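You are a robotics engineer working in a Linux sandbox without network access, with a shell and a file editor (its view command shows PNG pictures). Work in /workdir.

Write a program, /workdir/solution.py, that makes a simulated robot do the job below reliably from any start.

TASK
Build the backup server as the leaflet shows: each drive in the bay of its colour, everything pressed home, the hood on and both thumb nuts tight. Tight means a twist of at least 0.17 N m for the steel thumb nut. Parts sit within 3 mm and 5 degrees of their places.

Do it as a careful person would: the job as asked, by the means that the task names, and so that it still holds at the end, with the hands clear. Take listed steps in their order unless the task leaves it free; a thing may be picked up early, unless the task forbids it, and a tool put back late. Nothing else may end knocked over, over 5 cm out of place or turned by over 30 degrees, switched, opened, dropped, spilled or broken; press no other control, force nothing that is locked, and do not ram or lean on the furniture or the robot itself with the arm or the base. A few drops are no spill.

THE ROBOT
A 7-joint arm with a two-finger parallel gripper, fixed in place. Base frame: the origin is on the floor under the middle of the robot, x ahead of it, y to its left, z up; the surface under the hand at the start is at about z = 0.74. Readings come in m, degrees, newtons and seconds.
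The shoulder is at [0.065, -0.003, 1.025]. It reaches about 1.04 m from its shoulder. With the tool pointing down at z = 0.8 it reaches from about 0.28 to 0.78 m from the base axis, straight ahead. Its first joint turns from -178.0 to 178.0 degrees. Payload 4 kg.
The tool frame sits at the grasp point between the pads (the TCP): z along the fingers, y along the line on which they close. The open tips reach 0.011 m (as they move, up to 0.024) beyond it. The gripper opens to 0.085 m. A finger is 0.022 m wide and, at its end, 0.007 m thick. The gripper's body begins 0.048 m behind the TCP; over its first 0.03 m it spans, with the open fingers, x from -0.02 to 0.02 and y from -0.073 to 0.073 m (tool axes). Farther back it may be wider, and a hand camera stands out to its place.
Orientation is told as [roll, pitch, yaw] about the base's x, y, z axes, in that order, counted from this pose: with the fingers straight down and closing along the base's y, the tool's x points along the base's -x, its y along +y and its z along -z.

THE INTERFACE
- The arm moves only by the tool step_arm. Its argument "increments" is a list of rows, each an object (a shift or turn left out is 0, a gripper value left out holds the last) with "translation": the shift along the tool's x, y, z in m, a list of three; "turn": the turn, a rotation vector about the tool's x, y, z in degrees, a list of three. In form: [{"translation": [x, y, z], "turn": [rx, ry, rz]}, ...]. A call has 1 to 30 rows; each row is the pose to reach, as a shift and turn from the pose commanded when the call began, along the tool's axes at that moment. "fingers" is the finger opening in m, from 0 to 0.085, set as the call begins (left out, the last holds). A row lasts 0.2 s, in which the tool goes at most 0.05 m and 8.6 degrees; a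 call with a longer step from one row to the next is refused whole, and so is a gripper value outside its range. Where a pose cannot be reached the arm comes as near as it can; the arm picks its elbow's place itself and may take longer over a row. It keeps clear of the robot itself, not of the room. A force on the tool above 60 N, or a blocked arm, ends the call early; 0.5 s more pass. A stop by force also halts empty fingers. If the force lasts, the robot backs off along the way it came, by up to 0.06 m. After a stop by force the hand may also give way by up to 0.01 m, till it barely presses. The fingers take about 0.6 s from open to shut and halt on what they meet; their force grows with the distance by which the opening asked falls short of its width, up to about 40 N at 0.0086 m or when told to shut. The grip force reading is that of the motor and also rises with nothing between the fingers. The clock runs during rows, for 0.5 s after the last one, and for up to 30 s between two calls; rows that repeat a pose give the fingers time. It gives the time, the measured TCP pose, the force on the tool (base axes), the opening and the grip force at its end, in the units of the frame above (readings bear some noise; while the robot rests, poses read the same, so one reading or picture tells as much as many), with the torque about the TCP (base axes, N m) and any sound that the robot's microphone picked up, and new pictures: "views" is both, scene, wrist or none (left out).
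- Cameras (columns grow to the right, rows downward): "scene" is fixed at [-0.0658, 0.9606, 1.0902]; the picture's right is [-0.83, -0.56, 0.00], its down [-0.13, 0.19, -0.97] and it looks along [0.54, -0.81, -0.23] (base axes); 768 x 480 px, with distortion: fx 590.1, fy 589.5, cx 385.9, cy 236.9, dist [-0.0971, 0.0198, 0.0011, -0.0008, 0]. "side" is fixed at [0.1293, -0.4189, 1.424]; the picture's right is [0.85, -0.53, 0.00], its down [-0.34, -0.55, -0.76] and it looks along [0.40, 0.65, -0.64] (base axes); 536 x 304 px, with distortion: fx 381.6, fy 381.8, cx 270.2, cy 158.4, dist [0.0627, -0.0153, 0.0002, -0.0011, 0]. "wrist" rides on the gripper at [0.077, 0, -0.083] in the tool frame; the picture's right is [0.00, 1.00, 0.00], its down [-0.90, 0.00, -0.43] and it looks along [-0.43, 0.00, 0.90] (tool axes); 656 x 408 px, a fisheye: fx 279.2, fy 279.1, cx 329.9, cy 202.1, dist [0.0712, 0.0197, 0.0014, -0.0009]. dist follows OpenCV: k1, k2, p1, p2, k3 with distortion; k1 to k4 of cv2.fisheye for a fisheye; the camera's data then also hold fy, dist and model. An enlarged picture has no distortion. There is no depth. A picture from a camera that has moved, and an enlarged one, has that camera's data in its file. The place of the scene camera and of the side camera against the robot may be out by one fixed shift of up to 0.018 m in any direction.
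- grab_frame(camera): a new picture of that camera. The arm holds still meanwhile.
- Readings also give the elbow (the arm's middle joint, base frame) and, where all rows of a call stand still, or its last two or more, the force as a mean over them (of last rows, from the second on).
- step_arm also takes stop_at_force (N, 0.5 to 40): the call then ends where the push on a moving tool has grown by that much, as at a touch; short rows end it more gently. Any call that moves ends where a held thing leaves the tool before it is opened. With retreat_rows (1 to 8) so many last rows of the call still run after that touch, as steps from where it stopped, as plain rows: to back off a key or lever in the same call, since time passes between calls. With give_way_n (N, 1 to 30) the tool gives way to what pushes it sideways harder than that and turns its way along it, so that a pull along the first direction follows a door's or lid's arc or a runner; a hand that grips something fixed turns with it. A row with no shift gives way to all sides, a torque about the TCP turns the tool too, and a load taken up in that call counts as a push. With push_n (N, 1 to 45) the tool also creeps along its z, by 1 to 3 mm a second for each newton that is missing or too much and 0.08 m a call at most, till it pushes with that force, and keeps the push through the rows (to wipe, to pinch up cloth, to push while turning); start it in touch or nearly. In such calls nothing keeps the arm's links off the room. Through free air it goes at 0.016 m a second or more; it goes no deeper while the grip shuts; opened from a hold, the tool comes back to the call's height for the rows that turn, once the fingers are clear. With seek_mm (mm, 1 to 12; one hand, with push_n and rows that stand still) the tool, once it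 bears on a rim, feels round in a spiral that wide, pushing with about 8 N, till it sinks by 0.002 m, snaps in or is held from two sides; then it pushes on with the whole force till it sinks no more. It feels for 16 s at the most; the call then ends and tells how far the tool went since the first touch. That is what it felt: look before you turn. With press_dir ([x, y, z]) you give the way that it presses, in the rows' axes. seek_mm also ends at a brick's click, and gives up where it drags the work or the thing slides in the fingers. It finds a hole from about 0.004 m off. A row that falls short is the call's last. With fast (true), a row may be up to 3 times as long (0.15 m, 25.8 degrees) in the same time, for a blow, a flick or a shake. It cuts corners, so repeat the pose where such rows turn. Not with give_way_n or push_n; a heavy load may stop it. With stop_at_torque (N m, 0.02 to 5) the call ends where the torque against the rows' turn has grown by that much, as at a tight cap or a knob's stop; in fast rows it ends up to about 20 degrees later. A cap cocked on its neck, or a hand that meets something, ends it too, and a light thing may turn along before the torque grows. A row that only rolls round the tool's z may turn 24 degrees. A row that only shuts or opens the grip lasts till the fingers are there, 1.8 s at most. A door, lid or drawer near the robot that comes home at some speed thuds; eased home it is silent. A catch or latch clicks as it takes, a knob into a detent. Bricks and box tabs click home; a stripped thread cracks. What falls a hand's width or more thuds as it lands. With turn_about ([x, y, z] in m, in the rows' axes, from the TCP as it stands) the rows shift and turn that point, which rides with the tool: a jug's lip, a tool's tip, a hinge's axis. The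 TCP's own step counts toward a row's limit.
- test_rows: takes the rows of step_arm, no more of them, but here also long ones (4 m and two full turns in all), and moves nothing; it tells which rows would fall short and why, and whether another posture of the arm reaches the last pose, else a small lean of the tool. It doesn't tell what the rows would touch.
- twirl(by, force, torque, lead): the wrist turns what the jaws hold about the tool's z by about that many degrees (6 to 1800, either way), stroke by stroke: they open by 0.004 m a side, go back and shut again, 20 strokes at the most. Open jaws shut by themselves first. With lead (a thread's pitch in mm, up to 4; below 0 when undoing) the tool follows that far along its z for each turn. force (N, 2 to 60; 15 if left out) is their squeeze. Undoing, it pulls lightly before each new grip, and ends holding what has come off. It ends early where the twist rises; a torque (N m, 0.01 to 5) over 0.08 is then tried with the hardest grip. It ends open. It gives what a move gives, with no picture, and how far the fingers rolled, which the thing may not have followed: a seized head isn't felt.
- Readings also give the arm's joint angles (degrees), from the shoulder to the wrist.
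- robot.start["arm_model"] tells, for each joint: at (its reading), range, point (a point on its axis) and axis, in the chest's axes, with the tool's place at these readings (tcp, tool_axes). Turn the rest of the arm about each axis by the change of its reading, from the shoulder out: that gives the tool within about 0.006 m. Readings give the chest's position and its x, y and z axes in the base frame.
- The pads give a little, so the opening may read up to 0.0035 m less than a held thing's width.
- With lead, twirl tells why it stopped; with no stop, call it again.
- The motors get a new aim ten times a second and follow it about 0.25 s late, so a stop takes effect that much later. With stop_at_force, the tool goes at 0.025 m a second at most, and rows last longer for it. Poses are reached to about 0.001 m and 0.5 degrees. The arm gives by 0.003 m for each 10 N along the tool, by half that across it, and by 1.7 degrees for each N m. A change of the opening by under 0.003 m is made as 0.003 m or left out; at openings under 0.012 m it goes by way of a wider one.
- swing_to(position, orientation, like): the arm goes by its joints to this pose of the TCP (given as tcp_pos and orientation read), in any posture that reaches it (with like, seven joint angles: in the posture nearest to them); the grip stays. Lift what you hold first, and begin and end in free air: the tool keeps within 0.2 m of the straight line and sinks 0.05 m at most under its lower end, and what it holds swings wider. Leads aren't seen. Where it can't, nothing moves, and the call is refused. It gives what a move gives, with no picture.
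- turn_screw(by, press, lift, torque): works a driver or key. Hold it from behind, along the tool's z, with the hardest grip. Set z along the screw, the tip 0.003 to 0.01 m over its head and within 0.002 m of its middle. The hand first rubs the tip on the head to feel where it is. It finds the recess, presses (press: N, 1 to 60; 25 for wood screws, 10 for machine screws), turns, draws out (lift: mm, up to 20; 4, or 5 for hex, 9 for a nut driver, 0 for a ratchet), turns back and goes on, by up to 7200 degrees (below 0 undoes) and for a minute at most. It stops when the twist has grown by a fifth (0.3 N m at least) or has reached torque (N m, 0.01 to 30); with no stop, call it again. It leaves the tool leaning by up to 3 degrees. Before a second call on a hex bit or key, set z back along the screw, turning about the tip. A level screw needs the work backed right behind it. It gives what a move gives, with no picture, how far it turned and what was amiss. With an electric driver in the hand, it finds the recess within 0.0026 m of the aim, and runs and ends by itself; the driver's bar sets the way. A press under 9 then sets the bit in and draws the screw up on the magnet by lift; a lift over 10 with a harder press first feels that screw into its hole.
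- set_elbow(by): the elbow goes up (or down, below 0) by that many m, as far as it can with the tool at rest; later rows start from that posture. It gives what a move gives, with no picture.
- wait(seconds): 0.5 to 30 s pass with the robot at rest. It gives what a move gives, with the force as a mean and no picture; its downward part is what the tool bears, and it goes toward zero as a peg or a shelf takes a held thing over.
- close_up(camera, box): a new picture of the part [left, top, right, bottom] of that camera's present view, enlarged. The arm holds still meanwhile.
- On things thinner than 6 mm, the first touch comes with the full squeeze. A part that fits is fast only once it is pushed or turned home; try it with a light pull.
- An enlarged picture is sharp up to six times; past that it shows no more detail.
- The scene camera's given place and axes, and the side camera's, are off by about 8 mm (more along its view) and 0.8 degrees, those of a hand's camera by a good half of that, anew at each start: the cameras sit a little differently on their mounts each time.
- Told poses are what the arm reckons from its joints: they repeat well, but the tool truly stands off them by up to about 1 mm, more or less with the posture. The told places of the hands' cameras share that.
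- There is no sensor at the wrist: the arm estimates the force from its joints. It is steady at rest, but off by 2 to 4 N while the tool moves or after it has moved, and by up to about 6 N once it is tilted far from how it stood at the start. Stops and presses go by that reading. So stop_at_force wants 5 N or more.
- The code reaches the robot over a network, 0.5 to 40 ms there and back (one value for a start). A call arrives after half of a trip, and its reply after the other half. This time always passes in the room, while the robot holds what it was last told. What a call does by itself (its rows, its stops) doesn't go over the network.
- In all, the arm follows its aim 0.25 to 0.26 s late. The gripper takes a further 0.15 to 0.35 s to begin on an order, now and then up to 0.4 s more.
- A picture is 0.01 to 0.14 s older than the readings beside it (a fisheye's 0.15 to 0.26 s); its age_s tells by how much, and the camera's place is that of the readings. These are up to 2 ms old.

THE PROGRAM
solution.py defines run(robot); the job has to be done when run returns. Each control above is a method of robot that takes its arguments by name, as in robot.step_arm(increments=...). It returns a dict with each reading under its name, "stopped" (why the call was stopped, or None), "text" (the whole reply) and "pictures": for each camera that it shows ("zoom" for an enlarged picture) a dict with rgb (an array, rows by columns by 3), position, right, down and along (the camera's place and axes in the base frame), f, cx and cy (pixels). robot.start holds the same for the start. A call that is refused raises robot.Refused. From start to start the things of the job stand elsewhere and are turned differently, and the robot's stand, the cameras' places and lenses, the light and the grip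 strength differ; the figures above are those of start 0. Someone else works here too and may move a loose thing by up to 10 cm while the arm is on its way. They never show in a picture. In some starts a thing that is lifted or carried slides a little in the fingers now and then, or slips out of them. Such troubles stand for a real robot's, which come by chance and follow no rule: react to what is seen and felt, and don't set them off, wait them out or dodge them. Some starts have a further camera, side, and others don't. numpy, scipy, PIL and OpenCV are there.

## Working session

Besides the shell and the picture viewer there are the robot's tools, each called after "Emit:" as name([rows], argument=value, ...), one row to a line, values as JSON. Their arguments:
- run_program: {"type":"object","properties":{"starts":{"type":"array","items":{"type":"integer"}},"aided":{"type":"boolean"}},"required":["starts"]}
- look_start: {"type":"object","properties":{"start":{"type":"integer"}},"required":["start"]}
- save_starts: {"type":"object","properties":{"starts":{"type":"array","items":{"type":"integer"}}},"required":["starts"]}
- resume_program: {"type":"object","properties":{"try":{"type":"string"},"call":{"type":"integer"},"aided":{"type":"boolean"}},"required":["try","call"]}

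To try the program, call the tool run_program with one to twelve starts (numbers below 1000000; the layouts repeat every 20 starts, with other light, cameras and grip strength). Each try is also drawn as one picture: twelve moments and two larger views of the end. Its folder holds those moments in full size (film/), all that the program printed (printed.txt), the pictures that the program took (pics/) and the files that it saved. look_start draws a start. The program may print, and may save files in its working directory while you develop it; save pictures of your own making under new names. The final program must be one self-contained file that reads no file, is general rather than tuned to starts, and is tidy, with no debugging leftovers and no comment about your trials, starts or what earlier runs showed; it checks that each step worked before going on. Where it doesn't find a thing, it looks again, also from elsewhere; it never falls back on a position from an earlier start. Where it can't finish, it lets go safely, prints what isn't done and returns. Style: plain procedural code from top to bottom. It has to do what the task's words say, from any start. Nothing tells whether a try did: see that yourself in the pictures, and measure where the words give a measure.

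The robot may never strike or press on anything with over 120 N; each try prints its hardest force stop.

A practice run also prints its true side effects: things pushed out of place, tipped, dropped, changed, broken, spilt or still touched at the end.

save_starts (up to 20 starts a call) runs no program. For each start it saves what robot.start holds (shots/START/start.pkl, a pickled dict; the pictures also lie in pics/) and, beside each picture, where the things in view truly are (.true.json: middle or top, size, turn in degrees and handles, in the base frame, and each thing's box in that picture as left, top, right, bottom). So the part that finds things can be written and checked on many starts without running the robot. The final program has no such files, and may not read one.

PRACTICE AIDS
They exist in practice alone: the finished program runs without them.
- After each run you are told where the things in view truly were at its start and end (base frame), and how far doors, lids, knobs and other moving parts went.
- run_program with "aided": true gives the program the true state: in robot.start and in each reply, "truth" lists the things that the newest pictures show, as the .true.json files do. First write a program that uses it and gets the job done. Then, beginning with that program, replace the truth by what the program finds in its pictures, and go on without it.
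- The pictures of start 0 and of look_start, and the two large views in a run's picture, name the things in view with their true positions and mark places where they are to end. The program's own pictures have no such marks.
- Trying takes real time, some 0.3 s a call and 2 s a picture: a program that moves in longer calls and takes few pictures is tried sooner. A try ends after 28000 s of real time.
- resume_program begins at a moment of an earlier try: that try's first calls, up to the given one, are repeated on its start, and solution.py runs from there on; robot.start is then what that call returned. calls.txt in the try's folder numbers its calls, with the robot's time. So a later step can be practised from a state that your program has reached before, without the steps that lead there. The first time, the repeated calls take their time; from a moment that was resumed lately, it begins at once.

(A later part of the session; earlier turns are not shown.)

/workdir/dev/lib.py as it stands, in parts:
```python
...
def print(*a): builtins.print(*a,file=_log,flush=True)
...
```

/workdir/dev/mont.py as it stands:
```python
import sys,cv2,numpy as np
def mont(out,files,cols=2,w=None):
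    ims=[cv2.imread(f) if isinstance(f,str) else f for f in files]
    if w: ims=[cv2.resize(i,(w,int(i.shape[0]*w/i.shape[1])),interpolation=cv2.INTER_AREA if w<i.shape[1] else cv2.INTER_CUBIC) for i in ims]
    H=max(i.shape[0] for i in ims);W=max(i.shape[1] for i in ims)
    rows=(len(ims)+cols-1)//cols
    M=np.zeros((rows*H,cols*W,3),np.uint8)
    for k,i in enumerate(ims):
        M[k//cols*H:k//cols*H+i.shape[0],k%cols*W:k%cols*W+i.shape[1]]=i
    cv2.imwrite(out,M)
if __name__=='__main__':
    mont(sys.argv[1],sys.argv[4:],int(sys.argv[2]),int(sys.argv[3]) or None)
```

View /workdir/v/a.png

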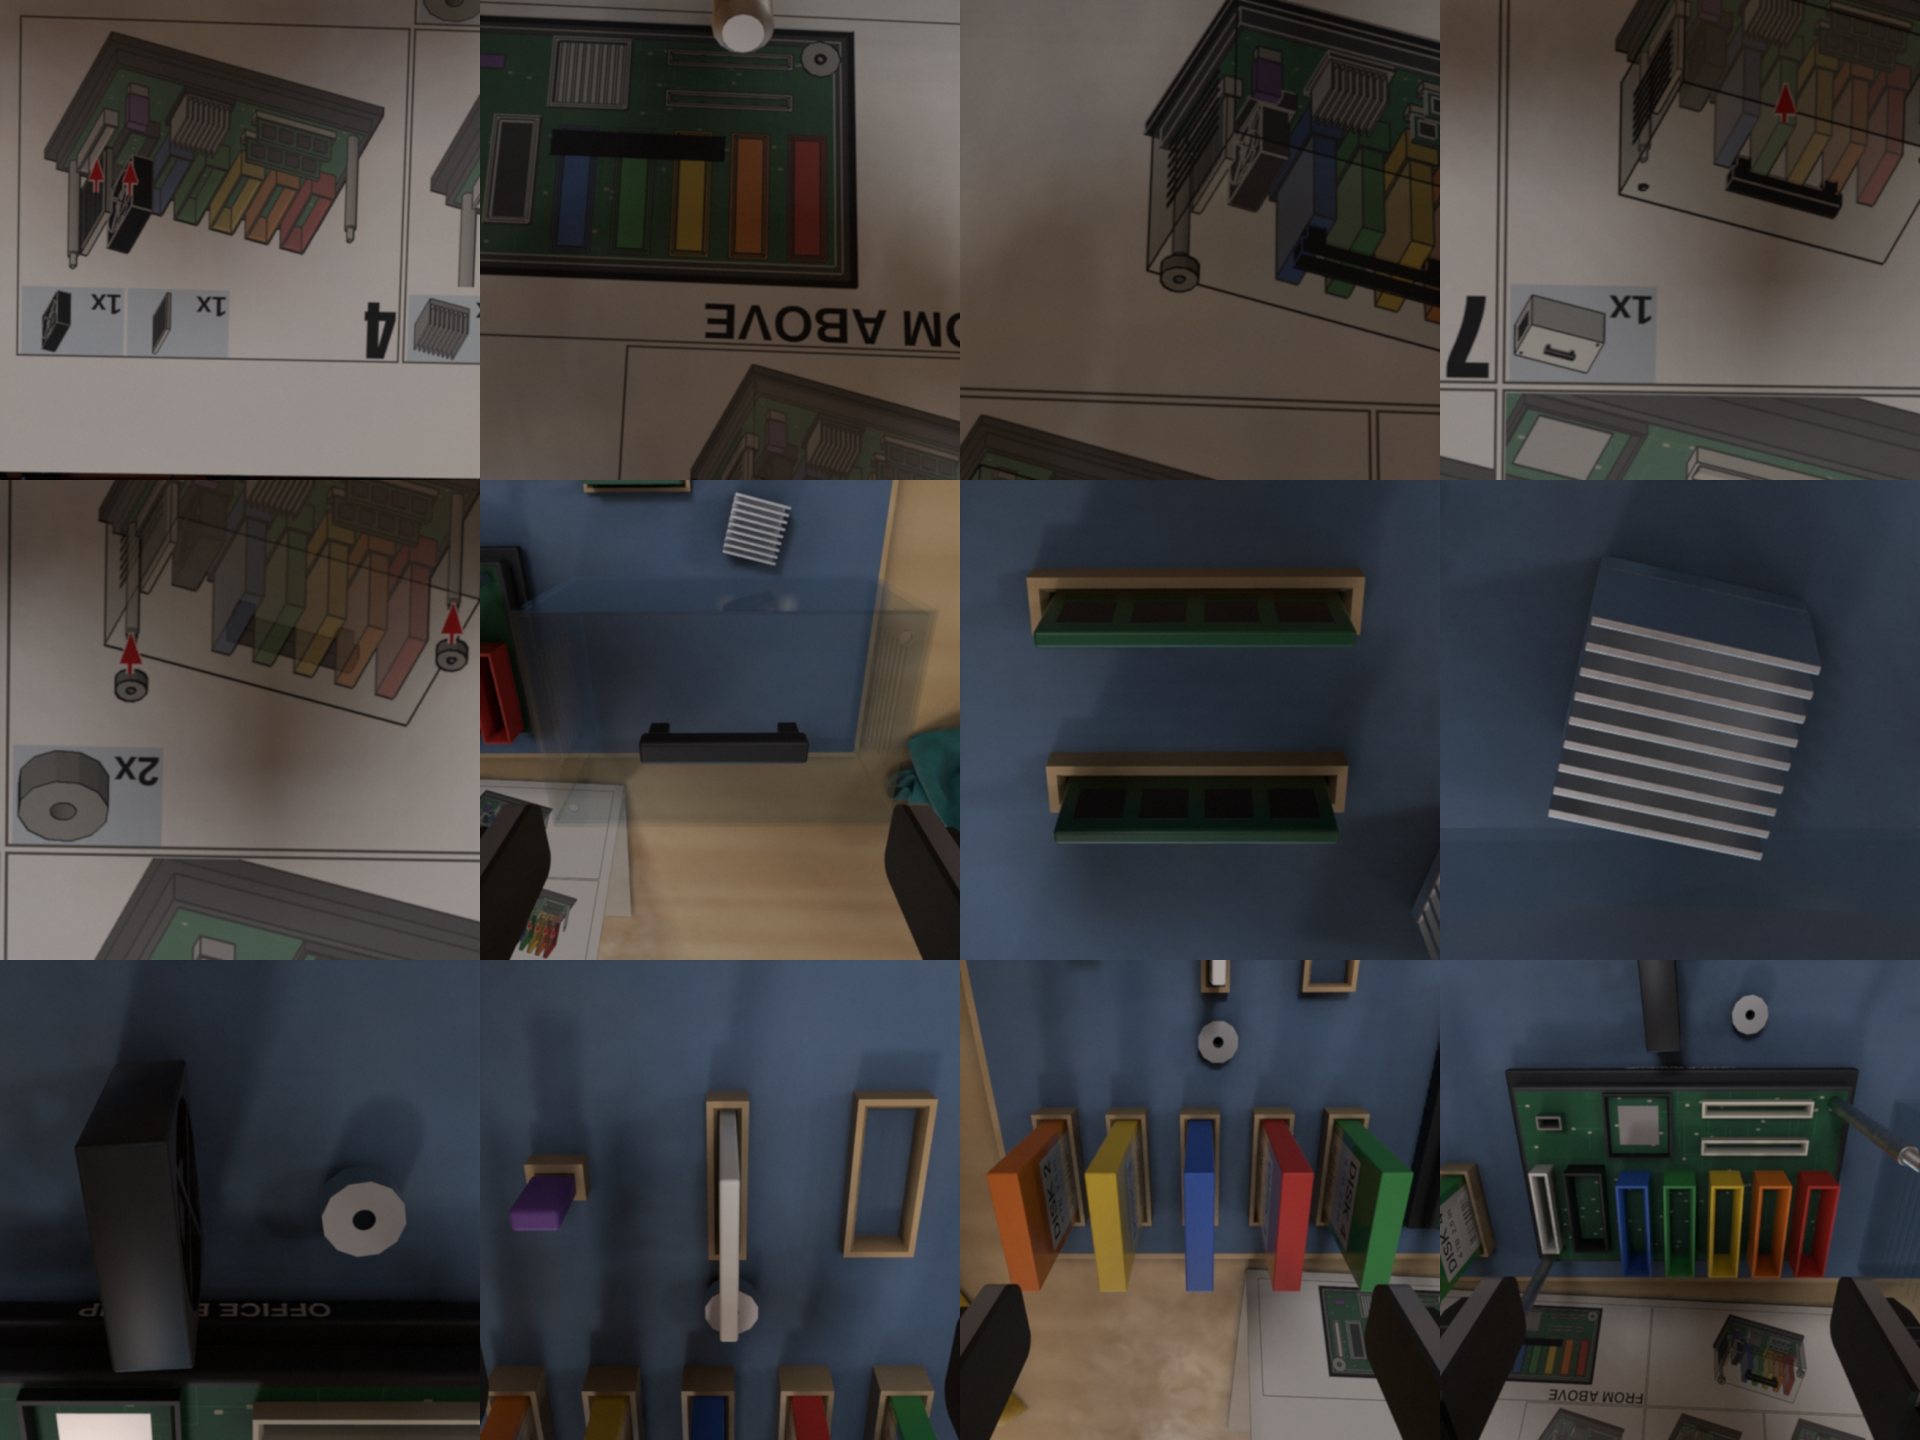

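View /workdir/v/b.png

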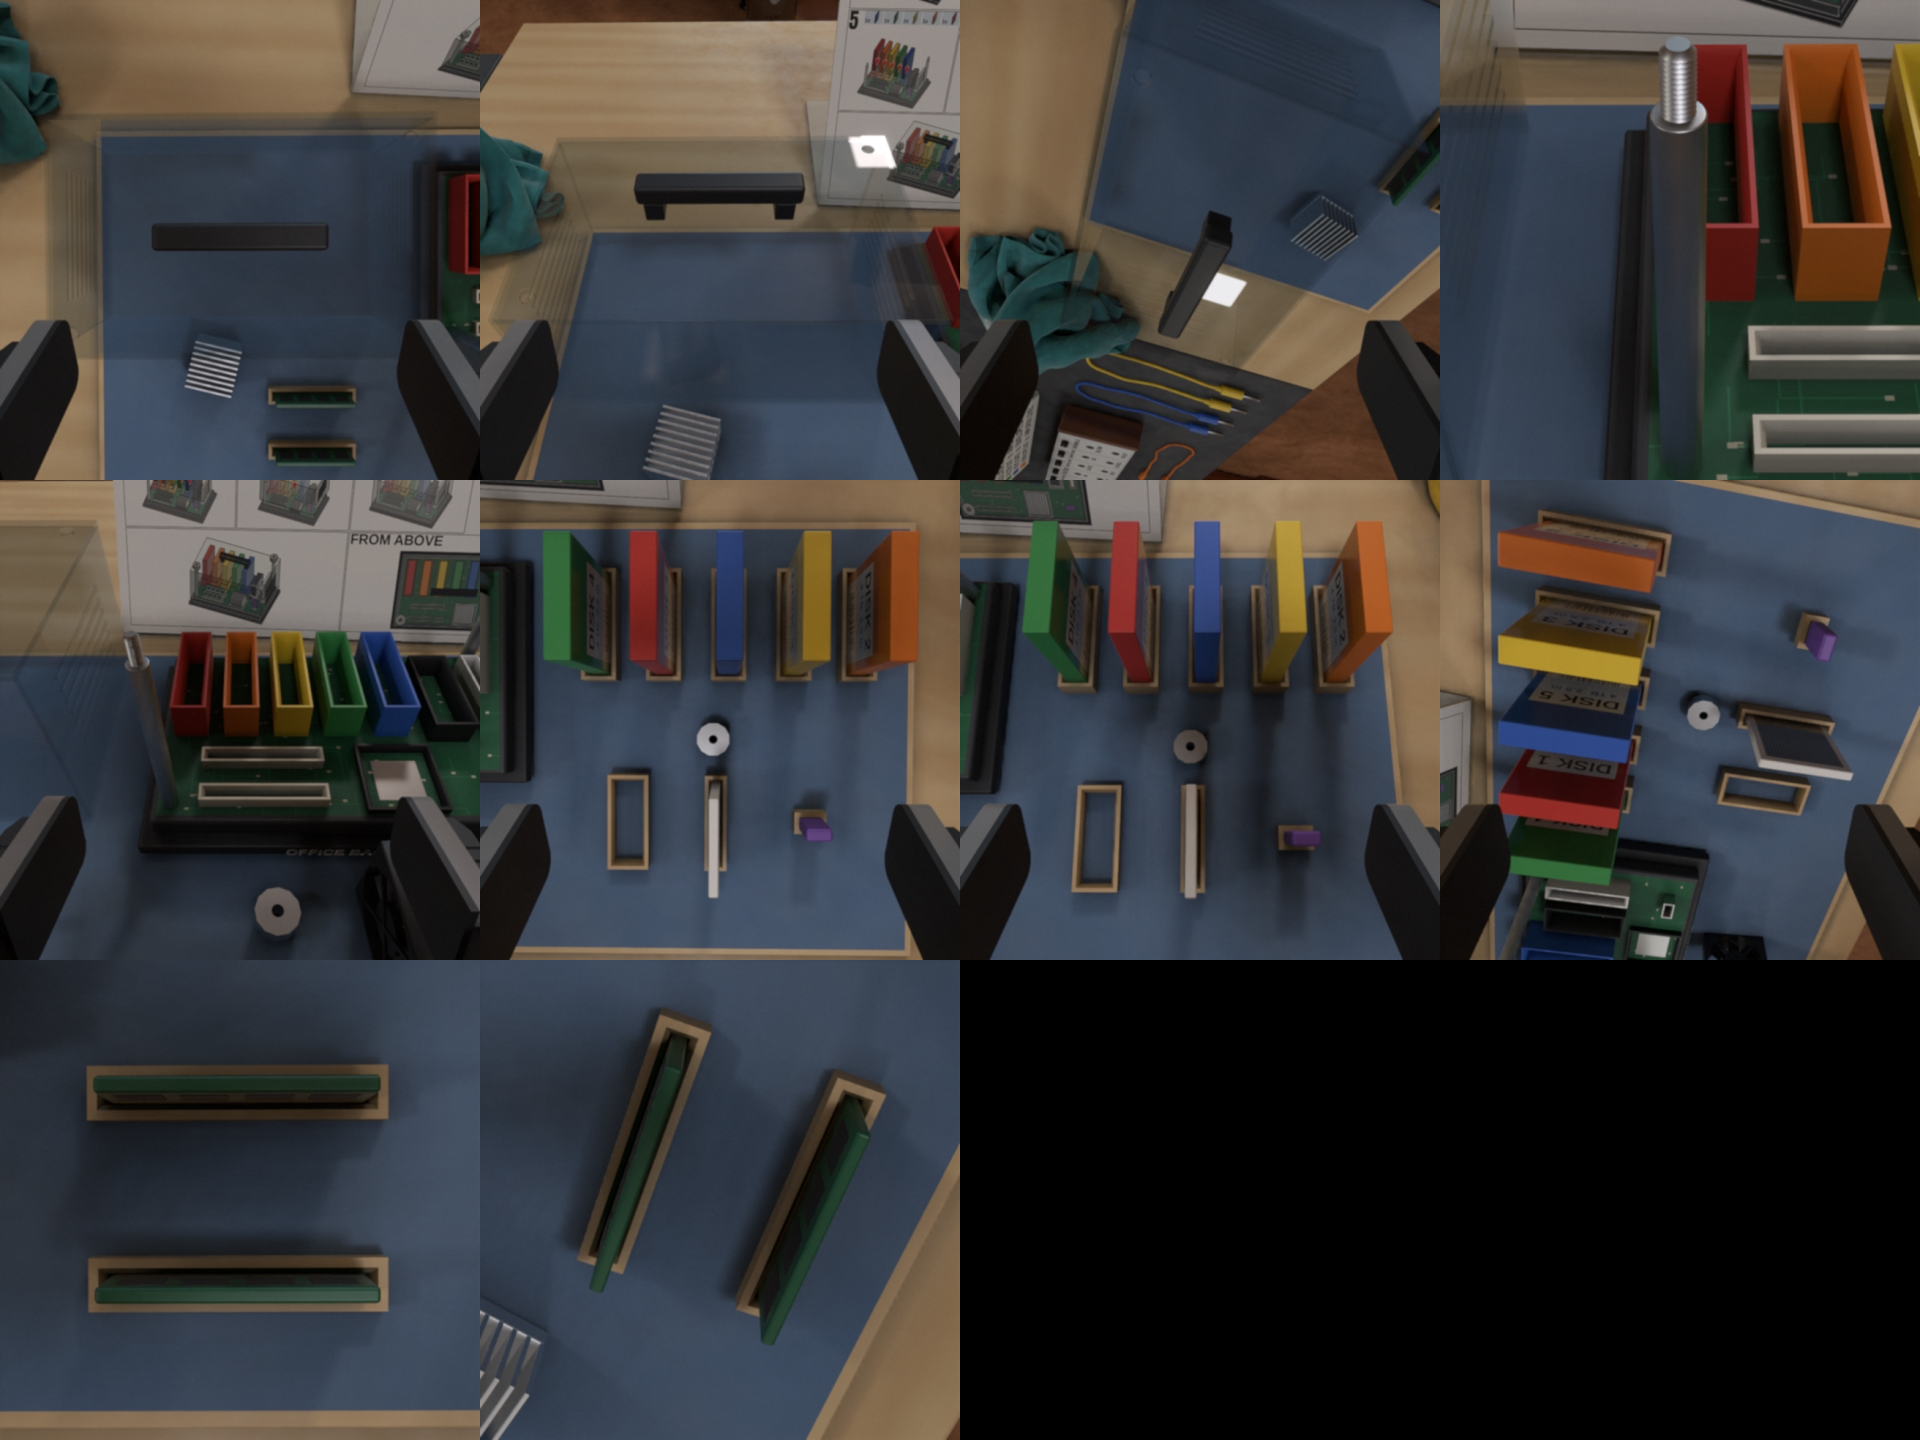

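```bash
cd /workdir; python3 -c "
import pickle,json
d=pickle.load(open('shots/0/start.pkl','rb'))
print(d.keys()); print(json.dumps(d['arm_model'])); print(d['text'])
print({k:v for k,v in d['pictures']['wrist'].items() if k!='rgb'})
for s in range(1,20):
    d=pickle.load(open(f'shots/{s}/start.pkl','rb')); m=d['arm_model']; print(s,m['joints'][1]['point'],m['joints'][5]['point'],m['tcp'], d['chest position'])
"; cat runs/015_start0/log.txt | head -40 | cut -c1-330
```

```text
dict_keys(['stopped', 'text', 'clock', 'tcp_pos', 'orientation', 'contact_force', 'torque', 'grip_width', 'gripper_force', 'joint angles', 'elbow', 'chest position', 'chest axes', 'pictures', 'arm_model'])
{"at": [60.04, 18.59, -1.7, 91.9, 0.57, 69.51, 118.15], "range": [[-175.0, 175.0], [-126.0, 126.0], [-175.0, 175.0], [2.0, 145.0], [-175.0, 175.0], [-117.0, 117.0], [-175.0, 175.0]], "point": [[0.06, 0.0, -0.1284], [0.0647, -0.0027, 0.0], [0.1037, 0.0522, 0.1994], [0.1315, 0.1134, 0.3989], [0.218, 0.2886, 0.326], [0.2647, 0.3761, 0.2889], [0.2645, 0.3763, 0.1215]], "axis": [[0.0, 0.0, 1.0], [-0.8664, 0.4994, 0.0], [-0.1592, -0.2762, -0.9478], [-0.8801, 0.4747, 0.0095], [-0.4418, -0.826, 0.35], [-0.8818, 0.4717, 0.0001], [0.0, -0.0002, 1.0]], "slides": [false, false, false, false, false, false, false], "tcp": [0.2645, 0.3763, -0.0206], "tool_axes": [[-1.0, -0.0001, 0.0], [-0.0001, 1.0, 0.0002], [0.0, 0.0002, -1.0]]}
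clock: 0.0
tcp_pos: [0.2645, 0.3763, 1.0043]
orientation: [0.0, 0.0, 0.0]
contact_force: [0.0, 0.0, 0.0]
torque: [0.0, 0.0, 0.0]
grip_width: 0.0853
gripper_force: 0.0
joint angles: [60.0, 18.6, -1.7, 91.9, 0.6, 69.5, 118.1]
elbow: [0.1318, 0.113, 1.4239]
chest position: [-0.0001, 0.0001, 1.0248]
chest axes: [[1.0, 0.0, 0.0], [0.0, 1.0, 0.0], [0.0, 0.0, 1.0]]
{'position': array([0.1876, 0.3764, 1.0871]), 'right': array([ 4.0e-04,  1.0e+00, -1.2e-03]), 'down': array([9.029e-01, 2.000e-04, 4.299e-01]), 'along': array([ 0.4299, -0.0012, -0.9029]), 'f': 279.2, 'cx': 329.9, 'cy': 202.1, 'fy': 279.1, 'dist': array([ 0.0712,  0.0197,  0.0014, -0.0009]), 'model': 'fisheye', 'age_s': 0.189}
hood shut 41.2 [0.5368, 0.4999, 0.9279] [1.4, 30.7, -89.9] F [3.8, -3.5, 17.3] w 0.0 30.0  
lift 42.2 [0.5304, 0.5007, 0.9314] [-0.2, 29.9, -90.3] F [-1.1, -0.9, -0.6] w 0.0 29.9 stopped in row 3: the held thing left the tool; the commanded pose is now the measured one 
up 43.5 [0.5303, 0.5004, 1.0792] [-0.3, 29.7, -90.3] F [0.5, -0.2, 0.1] w 0.0 30.0  
over 46.2 [0.5105, 0.2184, 1.079] [-0.2, 29.9, -90.3] F [0.0, 0.7, 0.7] w 0.0 29.6  
above 47.7 [0.5104, 0.2185, 0.9491] [0.0, 30.1, -90.1] F [-1.4, 0.7, 0.6] w 0.0 29.8  
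goal [0.51   0.2178 0.9262]
touch 49.9 [0.5104, 0.2188, 0.9203] [-0.1, 30.1, -90.1] F [-0.5, -0.2, 2.7] w 0.0 29.8  
press 52.4 [0.5107, 0.2185, 0.8604] [0.0, 30.1, -90.1] F [-1.2, 0.5, 1.5] w 0.0 30.0  
   TRUE clear server hood [0.545, 0.539, 0.825] -91.0 0
relax 54.9 [0.5103, 0.2194, 0.8564] [0.1, 30.6, -90.0] F [-0.4, -0.7, 0.5] w 0.0 29.1  
open 57.0 [0.5101, 0.2176, 0.8575] [0.1, 30.5, -90.0] F [-1.0, 0.2, -0.2] w 0.0239 0.0  
   TRUE clear server hood [0.545, 0.539, 0.825] -91.0 0
nut shut 70.3 [0.4624, -0.0319, 0.7756] [-0.1, 0.0, 179.9] F [-1.7, -1.0, 0.0] w 0.0239 40.2  
lift 71.6 [0.4625, -0.0322, 0.8061] [-0.1, 0.0, 180.0] F [-1.5, -1.0, -1.2] w 0.0239 39.8  
up 73.3 [0.4619, -0.0337, 1.0003] [-0.1, 0.0, 179.9] F [-1.9, -1.2, -2.1] w 0.0239 39.5  
over 76.4 [0.4481, 0.3351, 1.0004] [-0.1, 0.0, 179.9] F [-0.7, -0.1, -0.4] w 0.0239 39.9  
above 78.4 [0.4479, 0.3365, 0.9353] [-0.1, 0.0, 179.9] F [-1.3, -0.5, -1.1] w 0.0239 40.0  
goal [0.448  0.336  0.9191]
touch 80.0 [0.4472, 0.3366, 0.9241] [-0.1, -0.1, 179.9] F [-1.0, 0.3, 1.1] w 0.0239 39.8 stopped in row 5: the force on the tool changed by as much as was asked; the commanded pos 
seek 89.7 [0.449, 0.3361, 0.9203] [0.0, -0.3, -180.0] F [-2.0, 0.0, 0.7] w 0.0239 39.7 stopped in row 10: it sank and bears again, or is held from two sides; the commanded pose  ['the tool went since the first touch: [0.0015, -0.0005, -0.0041]']
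press 92.2 [0.4489, 0.336, 0.9203] [-0.1, -0.2, 180.0] F [-1.7, 0.4, 6.9] w 0.0239 39.5  
   TRUE steel thumb nut [0.394, 0.276, 0.755] -66.0 0
   TRUE steel thumb nut [0.448, 0.336, 0.902] -134.0 0
relax 94.8 [0.449, 0.3361, 0.9203] [0.0, -0.3, 180.0] F [-1.6, 0.5, 2.9] w 0.0239 39.5  
twirl 155.7 [0.4493, 0.3364, 0.9184] [0.2, -0.4, 19.9] F [-1.9, -0.5, 1.0] w 0.0357 0.2  ['fingers rolled: 880.0', 'strokes: 6']
9184]
orientation: [0.2, -0.4, 19.9]
contact_force: [-1.9, -0.5, 1.0]
mean force: [-1.87, -0.59, 1.04]
torque: [-0.16, -0.34, -0.06]
grip_width: 0.0357
gripper_force: 0.2
joint angles: [68.3, 39.9, 48.3, 85.3, -31.1, 68.4, -175.4]
elbow: [0.168, 0.2511, 1.3448]
chest position: [-0.0001, 0.0001, 1.0248]
chest axes: [[1.0, 0.0, 0.0], [0.0, 1.0, 0.0], [0.0, 0.0, 1.0]]
fingers rolled: 880.0
strokes: 6
   TRUE steel thumb nut [0.394, 0.276, 0.755] -66.0 0
   TRUE steel thumb nut [0.448, 0.336, 0.899] 66.0 0Traceback (most recent call last):
  File "<string>", line 7, in <module>
    d=pickle.load(open(f'shots/{s}/start.pkl','rb')); m=d['arm_model']; print(s,m['joints'][1]['point'],m['joints'][5]['point'],m['tcp'], d['chest position'])
                                                                                ~^^^^^^^^^^
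KeyError: 'joints'
```

```bash
cd /workdir; python3 dev/mont.py v/a.png 4 480 $(for s in 0 1 2 3 5 6 8 9 10 12 14 15 16 17 18 19; do echo shots/$s/pics/000_scene.png; done)
```

```text
(no output)
```

View /workdir/v/a.png

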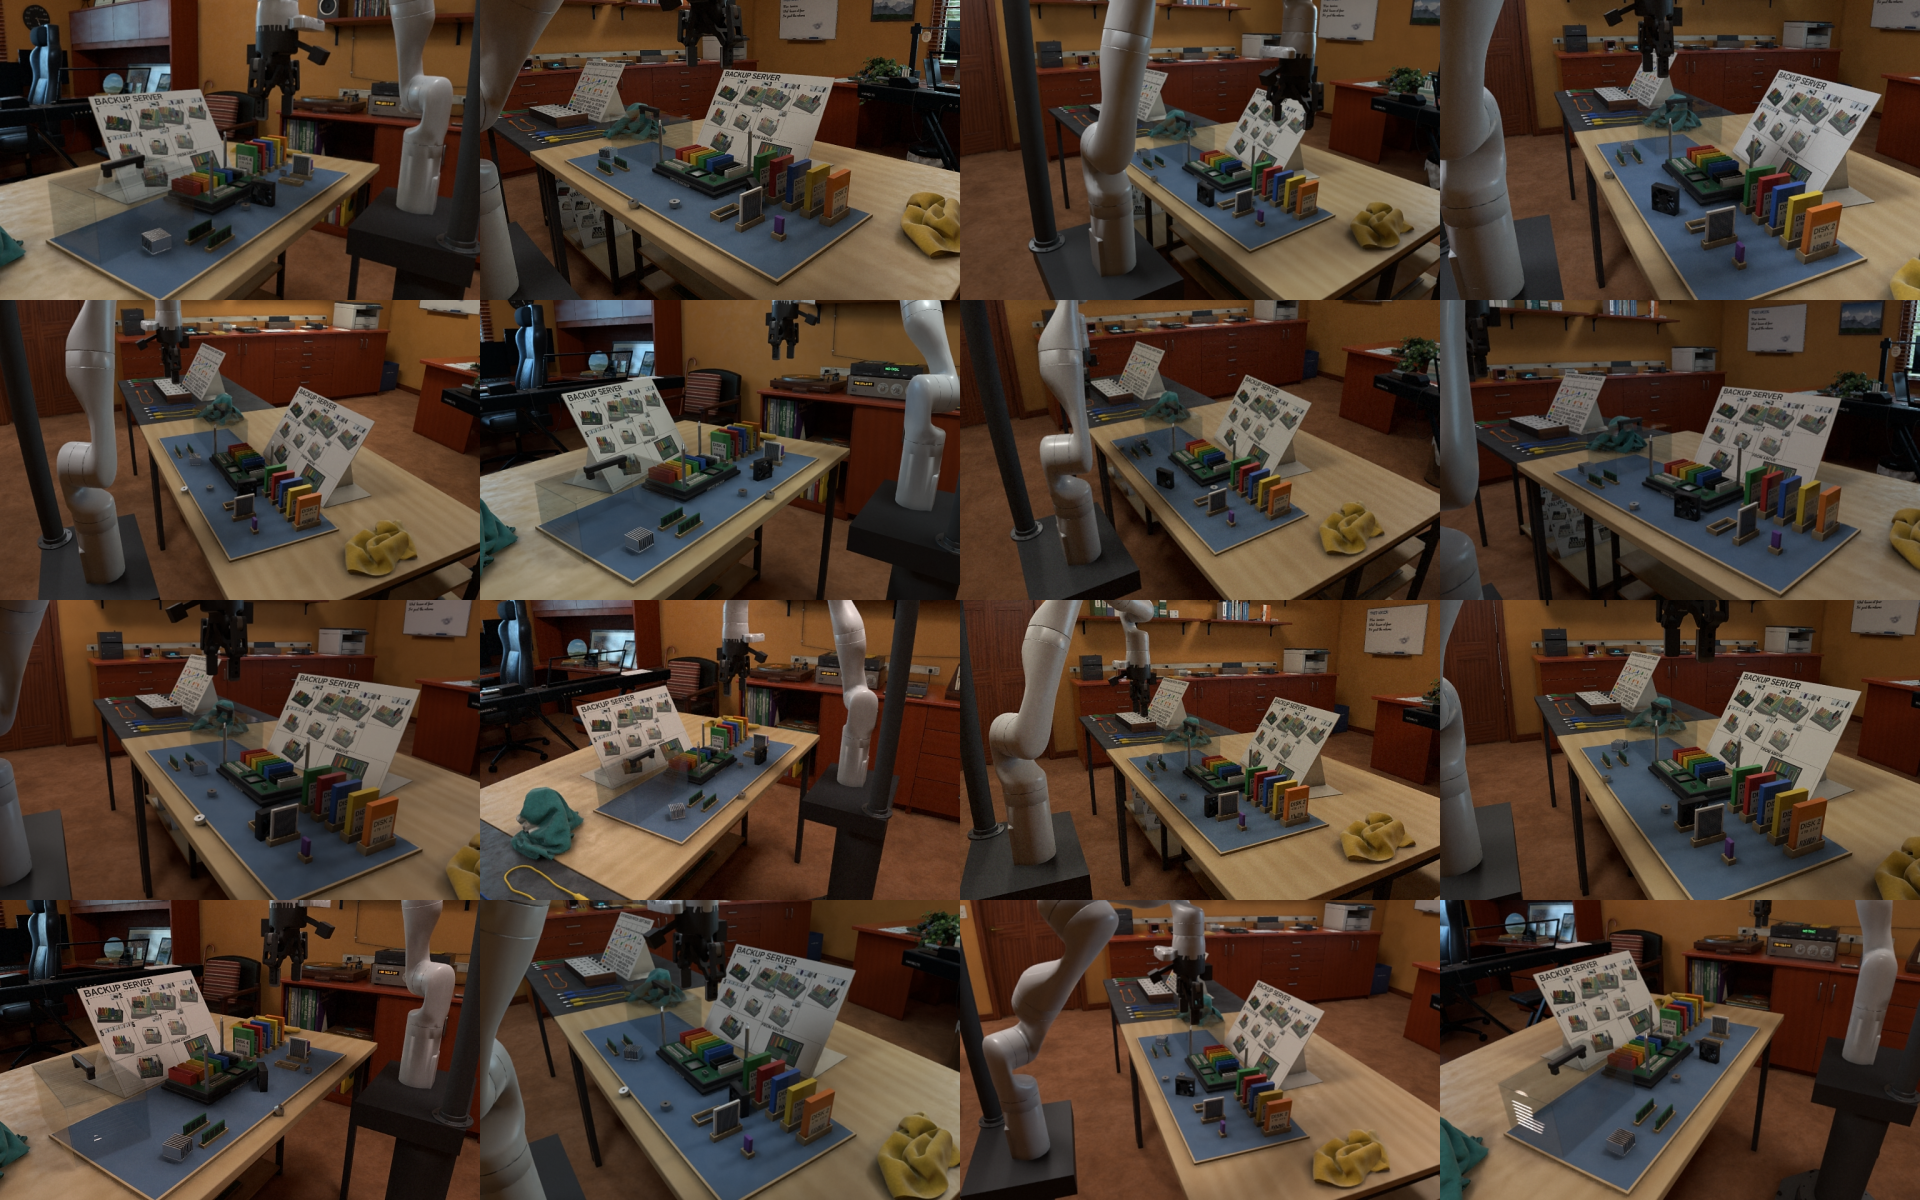

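```bash
mkdir -p /workdir/src && cd /workdir && cat > src/a_kit.py <<'EOF'
"""Builds the backup server in the order of its leaflet.

The hand camera is calibrated on the server base and every part is found by matching its
model to the pictures. Each part is then gripped, measured in the hand, pressed home and
checked. Lengths are in metres unless a table says mm; poses are 4 x 4 matrices.
"""
import itertools

import cv2
import numpy as np
from scipy.optimize import least_squares
from scipy.spatial.transform import Rotation

MM = 0.001
UP = np.array([0.0, 0.0, 1.0])
TOOL_DOWN = np.diag([-1.0, 1.0, -1.0])
TABLE_Z = 0.74

# The server in mm, from the middle of its foot: x along the bays, y across them, z up.
# Slots: middle x, y, outer length x, y, height of the rim, wall.
SLOTS = {
    'near memory': (-58.9, 52.3, 11.7, 76.6, 37.8, 2.2),
    'far memory': (-31.4, 52.3, 11.7, 76.6, 37.8, 2.2),
    'boot stick': (-50.7, -91.8, 9.9, 17.6, 42.1, 1.8),
    'heat sink': (-45.65, -30.9, 47.6, 47.6, 35.0, 2.2),
    'fan': (18.5, -71.4, 67.0, 27.8, 48.0, 2.2),
    'filter': (18.3, -102.9, 68.6, 13.8, 48.6, 2.2),
    'blue drive': (28.5, -35.0, 78.7, 22.85, 58.3, 2.0),
    'green drive': (28.5, -1.5, 78.7, 22.85, 58.3, 2.0),
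    'yellow drive': (28.5, 32.0, 78.7, 22.85, 58.3, 2.0),
    'orange drive': (28.5, 65.5, 78.7, 22.85, 58.3, 2.0),
    'red drive': (28.5, 99.0, 78.7, 22.85, 58.3, 2.0),
}
STUDS = {'near nut': (-61.0, 106.0), 'far nut': (61.0, -106.0)}
FLOOR, STUD_TOP, HOOD_SEAT, NUT_SEAT = 30.0, 150.0, 167.5, 149.0
BOARD_SIZE = (330.0, 830.0, 8.0)

# Parts in mm, as they stand in the server. The hood is reckoned from the bar of its handle.
# size: of what is gripped; depth: how far the fingertips go below its top;
# holder: size of the wooden holder that it may stand in.
KINDS = {
    'memory': dict(size=(4, 68, 30), depth=14, holder=(14, 79, 8)),
    'stick': dict(size=(9, 18, 44), depth=17, holder=(18, 27, 12)),
    'sink': dict(size=(40, 40, 32), depth=19),
    'fan': dict(size=(60, 20, 60), depth=24, holder=(70, 30, 10)),
    'filter': dict(size=(60, 6, 75), depth=20, holder=(70, 16, 15)),
    'drive': dict(size=(70, 15, 100), depth=25, holder=(80, 25, 18)),
    'hood': dict(size=(16, 100, 13), depth=19),
    'nut': dict(size=(24, 24, 15), depth=11),
}
HOOD_LEGS = [((0, y, -15.5), (12, 12, 18)) for y in (-42, 42)]
HOOD_BODY = ((0, 0, -86), (154, 244, 123))

# The leaflet's steps: name, kind, colour.
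STEPS = [
    ('far memory', 'memory', 'dark green'), ('near memory', 'memory', 'dark green'),
    ('boot stick', 'stick', 'purple'), ('heat sink', 'sink', 'steel'),
    ('fan', 'fan', 'black'), ('filter', 'filter', 'white'),
    ('blue drive', 'drive', 'blue'), ('green drive', 'drive', 'green'),
    ('yellow drive', 'drive', 'yellow'), ('orange drive', 'drive', 'orange'),
    ('red drive', 'drive', 'red'), ('hood', 'hood', 'black'),
    ('near nut', 'nut', 'steel'), ('far nut', 'nut', 'steel'),
]

# What the program knows: the last reading, the camera's mount, the base, the board, the parts.
world = {}


# ---------------------------------------------------------------- poses and boxes

def turn(vector):
    """Rotation matrix of a rotation vector in degrees."""
    return Rotation.from_rotvec(np.asarray(vector, float), degrees=True).as_matrix()


def turn_vector(matrix):
    return Rotation.from_matrix(matrix).as_rotvec(degrees=True)


def pose(place=(0, 0, 0), axes=np.eye(3)):
    result = np.eye(4)
    result[:3, :3], result[:3, 3] = axes, place
    return result


def inverse(frame):
    return pose(-frame[:3, :3].T @ frame[:3, 3], frame[:3, :3].T)


def shifted(frame, shift):
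    return pose(frame[:3, 3] + shift, frame[:3, :3])


def nudged(frame, change):
    """The frame shifted by change[:3] and turned by change[3:] degrees, along its own axes."""
    return frame @ pose(change[:3], turn(change[3:]))


def carry(frame, points):
    return np.asarray(points) @ frame[:3, :3].T + frame[:3, 3]


def unit(vector):
    return vector / (np.linalg.norm(vector, axis=-1, keepdims=True) + 1e-12)


def angle(a, b):
    return np.degrees(np.arccos(np.clip(np.sum(unit(a) * unit(b), axis=-1), -1, 1)))


def apart(a, b):
    """Distance and angle between two poses."""
    return np.linalg.norm(a[:3, 3] - b[:3, 3]), np.linalg.norm(turn_vector(a[:3, :3].T @ b[:3, :3]))


def tilt_and_yaw(axes):
    """Splits a rotation into a turn about the vertical and a tilt that follows it."""
    tilt = unit(np.cross(UP, axes[:, 2]) + [1e-9, 0, 0]) * angle(UP, axes[:, 2])
    level = turn(-tilt) @ axes
    return tilt, np.degrees(np.arctan2(level[1, 0], level[0, 0]))


def levelled(frame):
    return pose(frame[:3, 3], turn(UP * tilt_and_yaw(frame[:3, :3])[1]))


def boxes(frame, shapes):
    """Boxes as (pose, half sizes) from (middle, size) in mm."""
    return [(frame @ pose(np.multiply(middle, MM)), np.multiply(size, MM / 2)) for middle, size in shapes]


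def stack(solids):
    return np.array([frame for frame, _ in solids]), np.array([half for _, half in solids])


def clearance(movers, fixed, sweep=np.zeros(3)):
    """Least gap between two sets of boxes while the first is swept along a line; below 0 they meet."""
    (frames_a, half_a), (frames_b, half_b) = stack(movers), stack(fixed)
    offset = frames_b[None, :, :3, 3] - frames_a[:, None, :3, 3] - sweep / 2
    spans_a = np.abs(frames_a[:, :3, :3] * half_a[:, None]).sum(2) + np.abs(sweep) / 2
    spans_b = np.abs(frames_b[:, :3, :3] * half_b[:, None]).sum(2)
    i, j = np.nonzero((np.abs(offset) - spans_a[:, None] - spans_b[None]).max(2) < 0.04)
    if len(i) == 0:
        return 0.04
    a, b = frames_a[i, :3, :3].transpose(0, 2, 1), frames_b[j, :3, :3].transpose(0, 2, 1)
    crossed = np.cross(a[:, :, None], b[:, None]).reshape(-1, 9, 3)
    axes = np.concatenate([a, b, crossed, np.cross(a, sweep), np.cross(b, sweep)], axis=1)
    usable = np.linalg.norm(axes, axis=2) > 1e-5
    axes = unit(axes)
    gaps = (np.abs(axes @ offset[i, j, :, None]) - np.abs(axes @ a.transpose(0, 2, 1)) @ half_a[i, :, None]
            - np.abs(axes @ b.transpose(0, 2, 1)) @ half_b[j, :, None])[..., 0] - np.abs(axes @ sweep) / 2
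    return min(np.where(usable, gaps, -1).max(1).min(), 0.04)


def hidden(eye, points, solids):
    """Which points are covered by a box, seen from the eye."""
    if not solids:
        return np.zeros(len(points), bool)
    frames, half = stack(solids)
    start = np.einsum('bj,bjk->bk', eye - frames[:, :3, 3], frames[:, :3, :3])[:, None]
    ray = (points - eye) @ frames[:, :3, :3] + 1e-12
    near, far = (-half[:, None] - start) / ray, (half[:, None] - start) / ray
    enter, leave = np.minimum(near, far).max(2), np.maximum(near, far).min(2)
    return ((enter < leave) & (enter > 0) & (enter < 0.99)).any(0)


# ---------------------------------------------------------------- models of the hand and the kit

def tip_reach(opening):
    """How far the fingertips stand beyond the TCP."""
    return np.sqrt(0.0575 ** 2 - (opening / 2 - 0.0055) ** 2) - 0.033


def hand_boxes(tool, opening):
    """Four boxes for the fingers, then their links, the body and the cameras."""
    gap, tip = opening / 2 / MM, tip_reach(opening) / MM
    widest = 62 + 0.3 * gap
    spans = [(-11, 11, side * gap, side * (gap + thick), tip - back, tip - front)
             for side in (-1, 1) for thick, back, front in ((7, 5, 0), (13.5, 38, 5))]
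    spans += [(-14, 14, -gap - 33, gap + 33, tip - 58, tip - 38),
              (-20, 20, -min(gap + 48, widest), min(gap + 48, widest), tip - 75, tip - 58),
              (-20, 20, -widest, widest, -100, tip - 75), (-38, 38, -38, 38, -330, -100),
              (-54, -20, -17, 17, -120, -82), (55, 97, -20, 20, -120, -84), (32, 77, -42, 42, -162, -120)]
    spans = np.reshape(spans, (-1, 3, 2))
    return boxes(tool, zip(spans.mean(2), np.ptp(spans, axis=2)))


def size_of(kind):
    return np.multiply(KINDS[kind]['size'], MM)


def part_boxes(kind, frame):
    shapes = [((0, 0, 0), KINDS[kind]['size'])]
    return boxes(frame, shapes + (HOOD_LEGS + [HOOD_BODY] if kind == 'hood' else []))


def lowest_point(solids):
    return min(frame[2, 3] - np.abs(frame[2, :3]) @ half for frame, half in solids)


def standing_height(kind):
    """Height of a part's origin over what it stands on."""
    return -lowest_point(part_boxes(kind, np.eye(4)))


def seat_of(name):
    """Where a part belongs, given where the base now stands."""
    if name == 'hood':
        place = (0, 0, HOOD_SEAT)
    elif name in STUDS:
        place = (*STUDS[name], NUT_SEAT)
    else:
        place = (*SLOTS[name][:2], FLOOR + KINDS[world['parts'][name]['kind']]['size'][2] / 2)
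    return world['base'] @ pose(np.multiply(place, MM))


def base_boxes():
    shapes = [((0, 0, 10), (162, 252, 20)), ((0, 0, 25), (148, 238, 10))]
    shapes += [((x, y, (FLOOR + top) / 2), (lx, ly, top - FLOOR)) for x, y, lx, ly, top, _ in SLOTS.values()]
    shapes += [((x, y, (FLOOR + STUD_TOP) / 2), (10, 10, STUD_TOP - FLOOR)) for x, y in STUDS.values()]
    return boxes(world['base'], shapes)


def loose_boxes(without=(), opaque=False):
    """Boxes of the parts whose places are known."""
    solids = []
    for name, part in world['parts'].items():
        if part['pose'] is not None and name not in without:
            shapes = part_boxes(part['kind'], part['pose'])
            solids += shapes[:3] if opaque else shapes
    return solids


def obstacles(without=()):
    """Everything that the hand has to keep off, including the leaflet behind the board."""
    if world['base'] is None:
        return boxes(pose((0.6, 0, TABLE_Z)), [((0, 0, 130), (1200, 2400, 260))])
    board = world['board']
    ground = boxes(board, [((0, 0, -BOARD_SIZE[2] / 2), BOARD_SIZE), ((0, 0, -28), (2000, 2400, 40))])
    leaflet = boxes(board @ pose((0.175, 0, -0.008), turn([0, -55, 0])), [((170, 0, -20), (340, 420, 40))])
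    return ground + leaflet + base_boxes() + world['holders'] + loose_boxes(without)
EOF
cat > src/b_move.py <<'EOF'


# ---------------------------------------------------------------- moving the arm

def take_reading(reply):
    world['reading'] = reply
    axes = Rotation.from_euler('xyz', reply['orientation'], degrees=True).as_matrix() @ TOOL_DOWN
    world['tool'] = pose(reply['tcp_pos'], axes)
    return reply


def tool_axes(yaw, tilt=np.zeros(3)):
    return turn(tilt) @ turn(UP * yaw) @ TOOL_DOWN


def wrist_of(tool):
    """The wrist's place, from the shoulder."""
    return tool[:3, 3] - world['links'][2] * tool[:3, 2] - world['shoulder']


def joints_for(tool):
    """Joint angles that put the tool there with the elbow up, or None if a joint would near its limit."""
    upper, fore, _ = world['links']
    wrist = wrist_of(tool)
    span = np.linalg.norm(wrist)
    if not 0.27 < span <= world['reach'] + 1e-6 or np.hypot(*wrist[:2]) < 0.14:
        return None
    hinge = unit(np.cross(UP, wrist))
    lift = np.degrees(np.arccos((upper ** 2 + span ** 2 - fore ** 2) / (2 * upper * span)))
    upper_arm = turn(-hinge * lift) @ wrist / span
    forearm = unit(wrist - upper * upper_arm)
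    bend = unit(np.cross(forearm, tool[:3, 2]))
    joints = np.array([
        np.degrees(np.arctan2(wrist[1], wrist[0])), angle(UP, upper_arm), 0, angle(upper_arm, forearm),
        np.degrees(np.arctan2(np.cross(bend, hinge) @ forearm, bend @ hinge)), angle(forearm, tool[:3, 2]),
        np.degrees(np.arctan2(np.cross(bend, tool[:3, 1]) @ tool[:3, 2], -bend @ tool[:3, 1]))])
    return joints if abs(joints[4]) < 110 and 18 < joints[5] < 111 and abs(joints[6]) < 165 else None


def within_reach(tool):
    """The pose, drawn in level toward the shoulder if it lies too far out."""
    wrist = wrist_of(tool)
    out = np.hypot(*wrist[:2])
    room = np.sqrt(max(world['reach'] ** 2 - wrist[2] ** 2, 0.01))
    return shifted(tool, -np.append(wrist[:2], 0) * max(0, 1 - room / out))


def follow(path, hold=1, **options):
    """Runs through the poses, one to a row, and stays at the last one for some more rows."""
    if 'fingers' in options:
        world['opening'] = options['fingers']
    path = list(path) + [path[-1]] * hold
    origin = world['tool']
    for first in range(0, len(path), 30):
        steps = [inverse(origin) @ frame for frame in path[first:first + 30]]
        rows = [{'translation': step[:3, 3].tolist(), 'turn': turn_vector(step[:3, :3]).tolist()} for step in steps]
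        reply = take_reading(world['robot'].step_arm(increments=rows, **options))
        origin = path[first + len(rows) - 1]
        if reply['stopped'] or 'short by' in reply['text']:
            return reply['stopped'] or 'out of reach'
    return None


def between(start, end, stride=0.04, lead=pose(axes=TOOL_DOWN), laps=0):
    """Poses from start to end; the frame `lead`, which rides with the tool, goes straight and tilts least."""
    a, b = start @ lead, end @ lead
    (tilt_a, yaw_a), (tilt_b, yaw_b) = tilt_and_yaw(a[:3, :3]), tilt_and_yaw(b[:3, :3])
    swing = (yaw_b - yaw_a + 180) % 360 - 180
    swing -= 360 * laps * np.sign(swing)
    rotation = abs(swing) + np.linalg.norm(tilt_b - tilt_a)
    length = np.linalg.norm(b[:3, 3] - a[:3, 3]) + np.radians(rotation) * np.linalg.norm(lead[:3, 3])
    count = int(max(length / stride, rotation / 8)) + 1
    back = inverse(lead)
    return [pose(a[:3, 3] + (b[:3, 3] - a[:3, 3]) * t, turn(tilt_a + (tilt_b - tilt_a) * t) @ turn(UP * (yaw_a + swing * t))) @ back
            for t in np.arange(1, count + 1) / count]


def slide(goal, stride=0.02, hold=1, **options):
    """A straight move; returns why it stopped early, or None."""
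    return follow(between(world['tool'], goal, stride), hold, **options)


def set_fingers(opening):
    return follow([world['tool']], hold=1, fingers=float(np.clip(opening, 0, 0.085)))


def moving_boxes(tool, held=None):
    """The hand and the part in it, given as (name, its pose in the tool's frame)."""
    if held is None:
        return hand_boxes(tool, max(world['opening'], world['reading']['grip_width']))
    kind = world['parts'][held[0]]['kind']
    return hand_boxes(tool, world['reading']['grip_width']) + part_boxes(kind, tool @ held[1])


def route(start, goal, held=None):
    """A path up, across and down that is in reach and keeps off everything known, or None."""
    fixed = obstacles(without=held[:1] if held else ())
    lead = held[1] if held else pose(axes=TOOL_DOWN)
    heights = [(frame @ lead)[2, 3] for frame in (start, goal)]
    ends = [clearance(moving_boxes(frame, held), fixed) for frame in (start, goal)]
    for margin, rise, inward, laps in itertools.product((0.02, 0.008), np.arange(0, 0.26, 0.025), (0, 0.12, -0.12), (0, 1)):
        over = [shifted(frame, UP * (max(heights) + rise - height if rise else 0)) for frame, height in zip((start, goal), heights)]
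        across = between(*over, lead=lead, laps=laps)
        outward = unit((over[0][:3, 3] + over[1][:3, 3]) * [1, 1, 0])
        bow = np.sin(np.linspace(0, np.pi, len(across) + 1)[1:]) * inward
        across = [shifted(frame, -outward * amount) for frame, amount in zip(across, bow)]
        legs = [(between(start, over[0]) if rise else [], min(ends[0] - MM, margin)), (across, margin),
                (between(over[1], goal) if rise else [], min(ends[1] - MM, margin))]
        path = [(within_reach(frame), need) for frames, need in legs for frame in frames]
        if path_is_free(start, path, held, fixed):
            return [frame for frame, _ in path]
    return None


def path_is_free(start, path, held, fixed):
    last, roll = start, None
    for frame, _ in path:
        joints = joints_for(frame)
        if joints is None or apart(last, frame)[0] > 0.049 or roll is not None and abs(joints[6] - roll) > 60:
            return False
        last, roll = frame, joints[6]
    before = [start] + [frame for frame, _ in path]
    return all(clearance(moving_boxes(frame, held), fixed, last[:3, 3] - frame[:3, 3]) >= need
               for last, (frame, need) in zip(before, path))


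def swing(goal):
    """Goes by the joints to the pose, with the elbow up. For free air only."""
    angles = Rotation.from_matrix(goal[:3, :3] @ TOOL_DOWN).as_euler('xyz', degrees=True)
    take_reading(world['robot'].swing_to(position=goal[:3, 3].tolist(), orientation=angles.tolist(),
                                         like=joints_for(goal).tolist()))


def travel(goal, held=None, **options):
    """Moves through free air to the goal; returns why it did not get there, or None."""
    path = route(world['tool'], goal, held)
    if path is None:
        return 'no way there'
    return follow(path, hold=2, **options)
EOF
```

```text
(no output)
```

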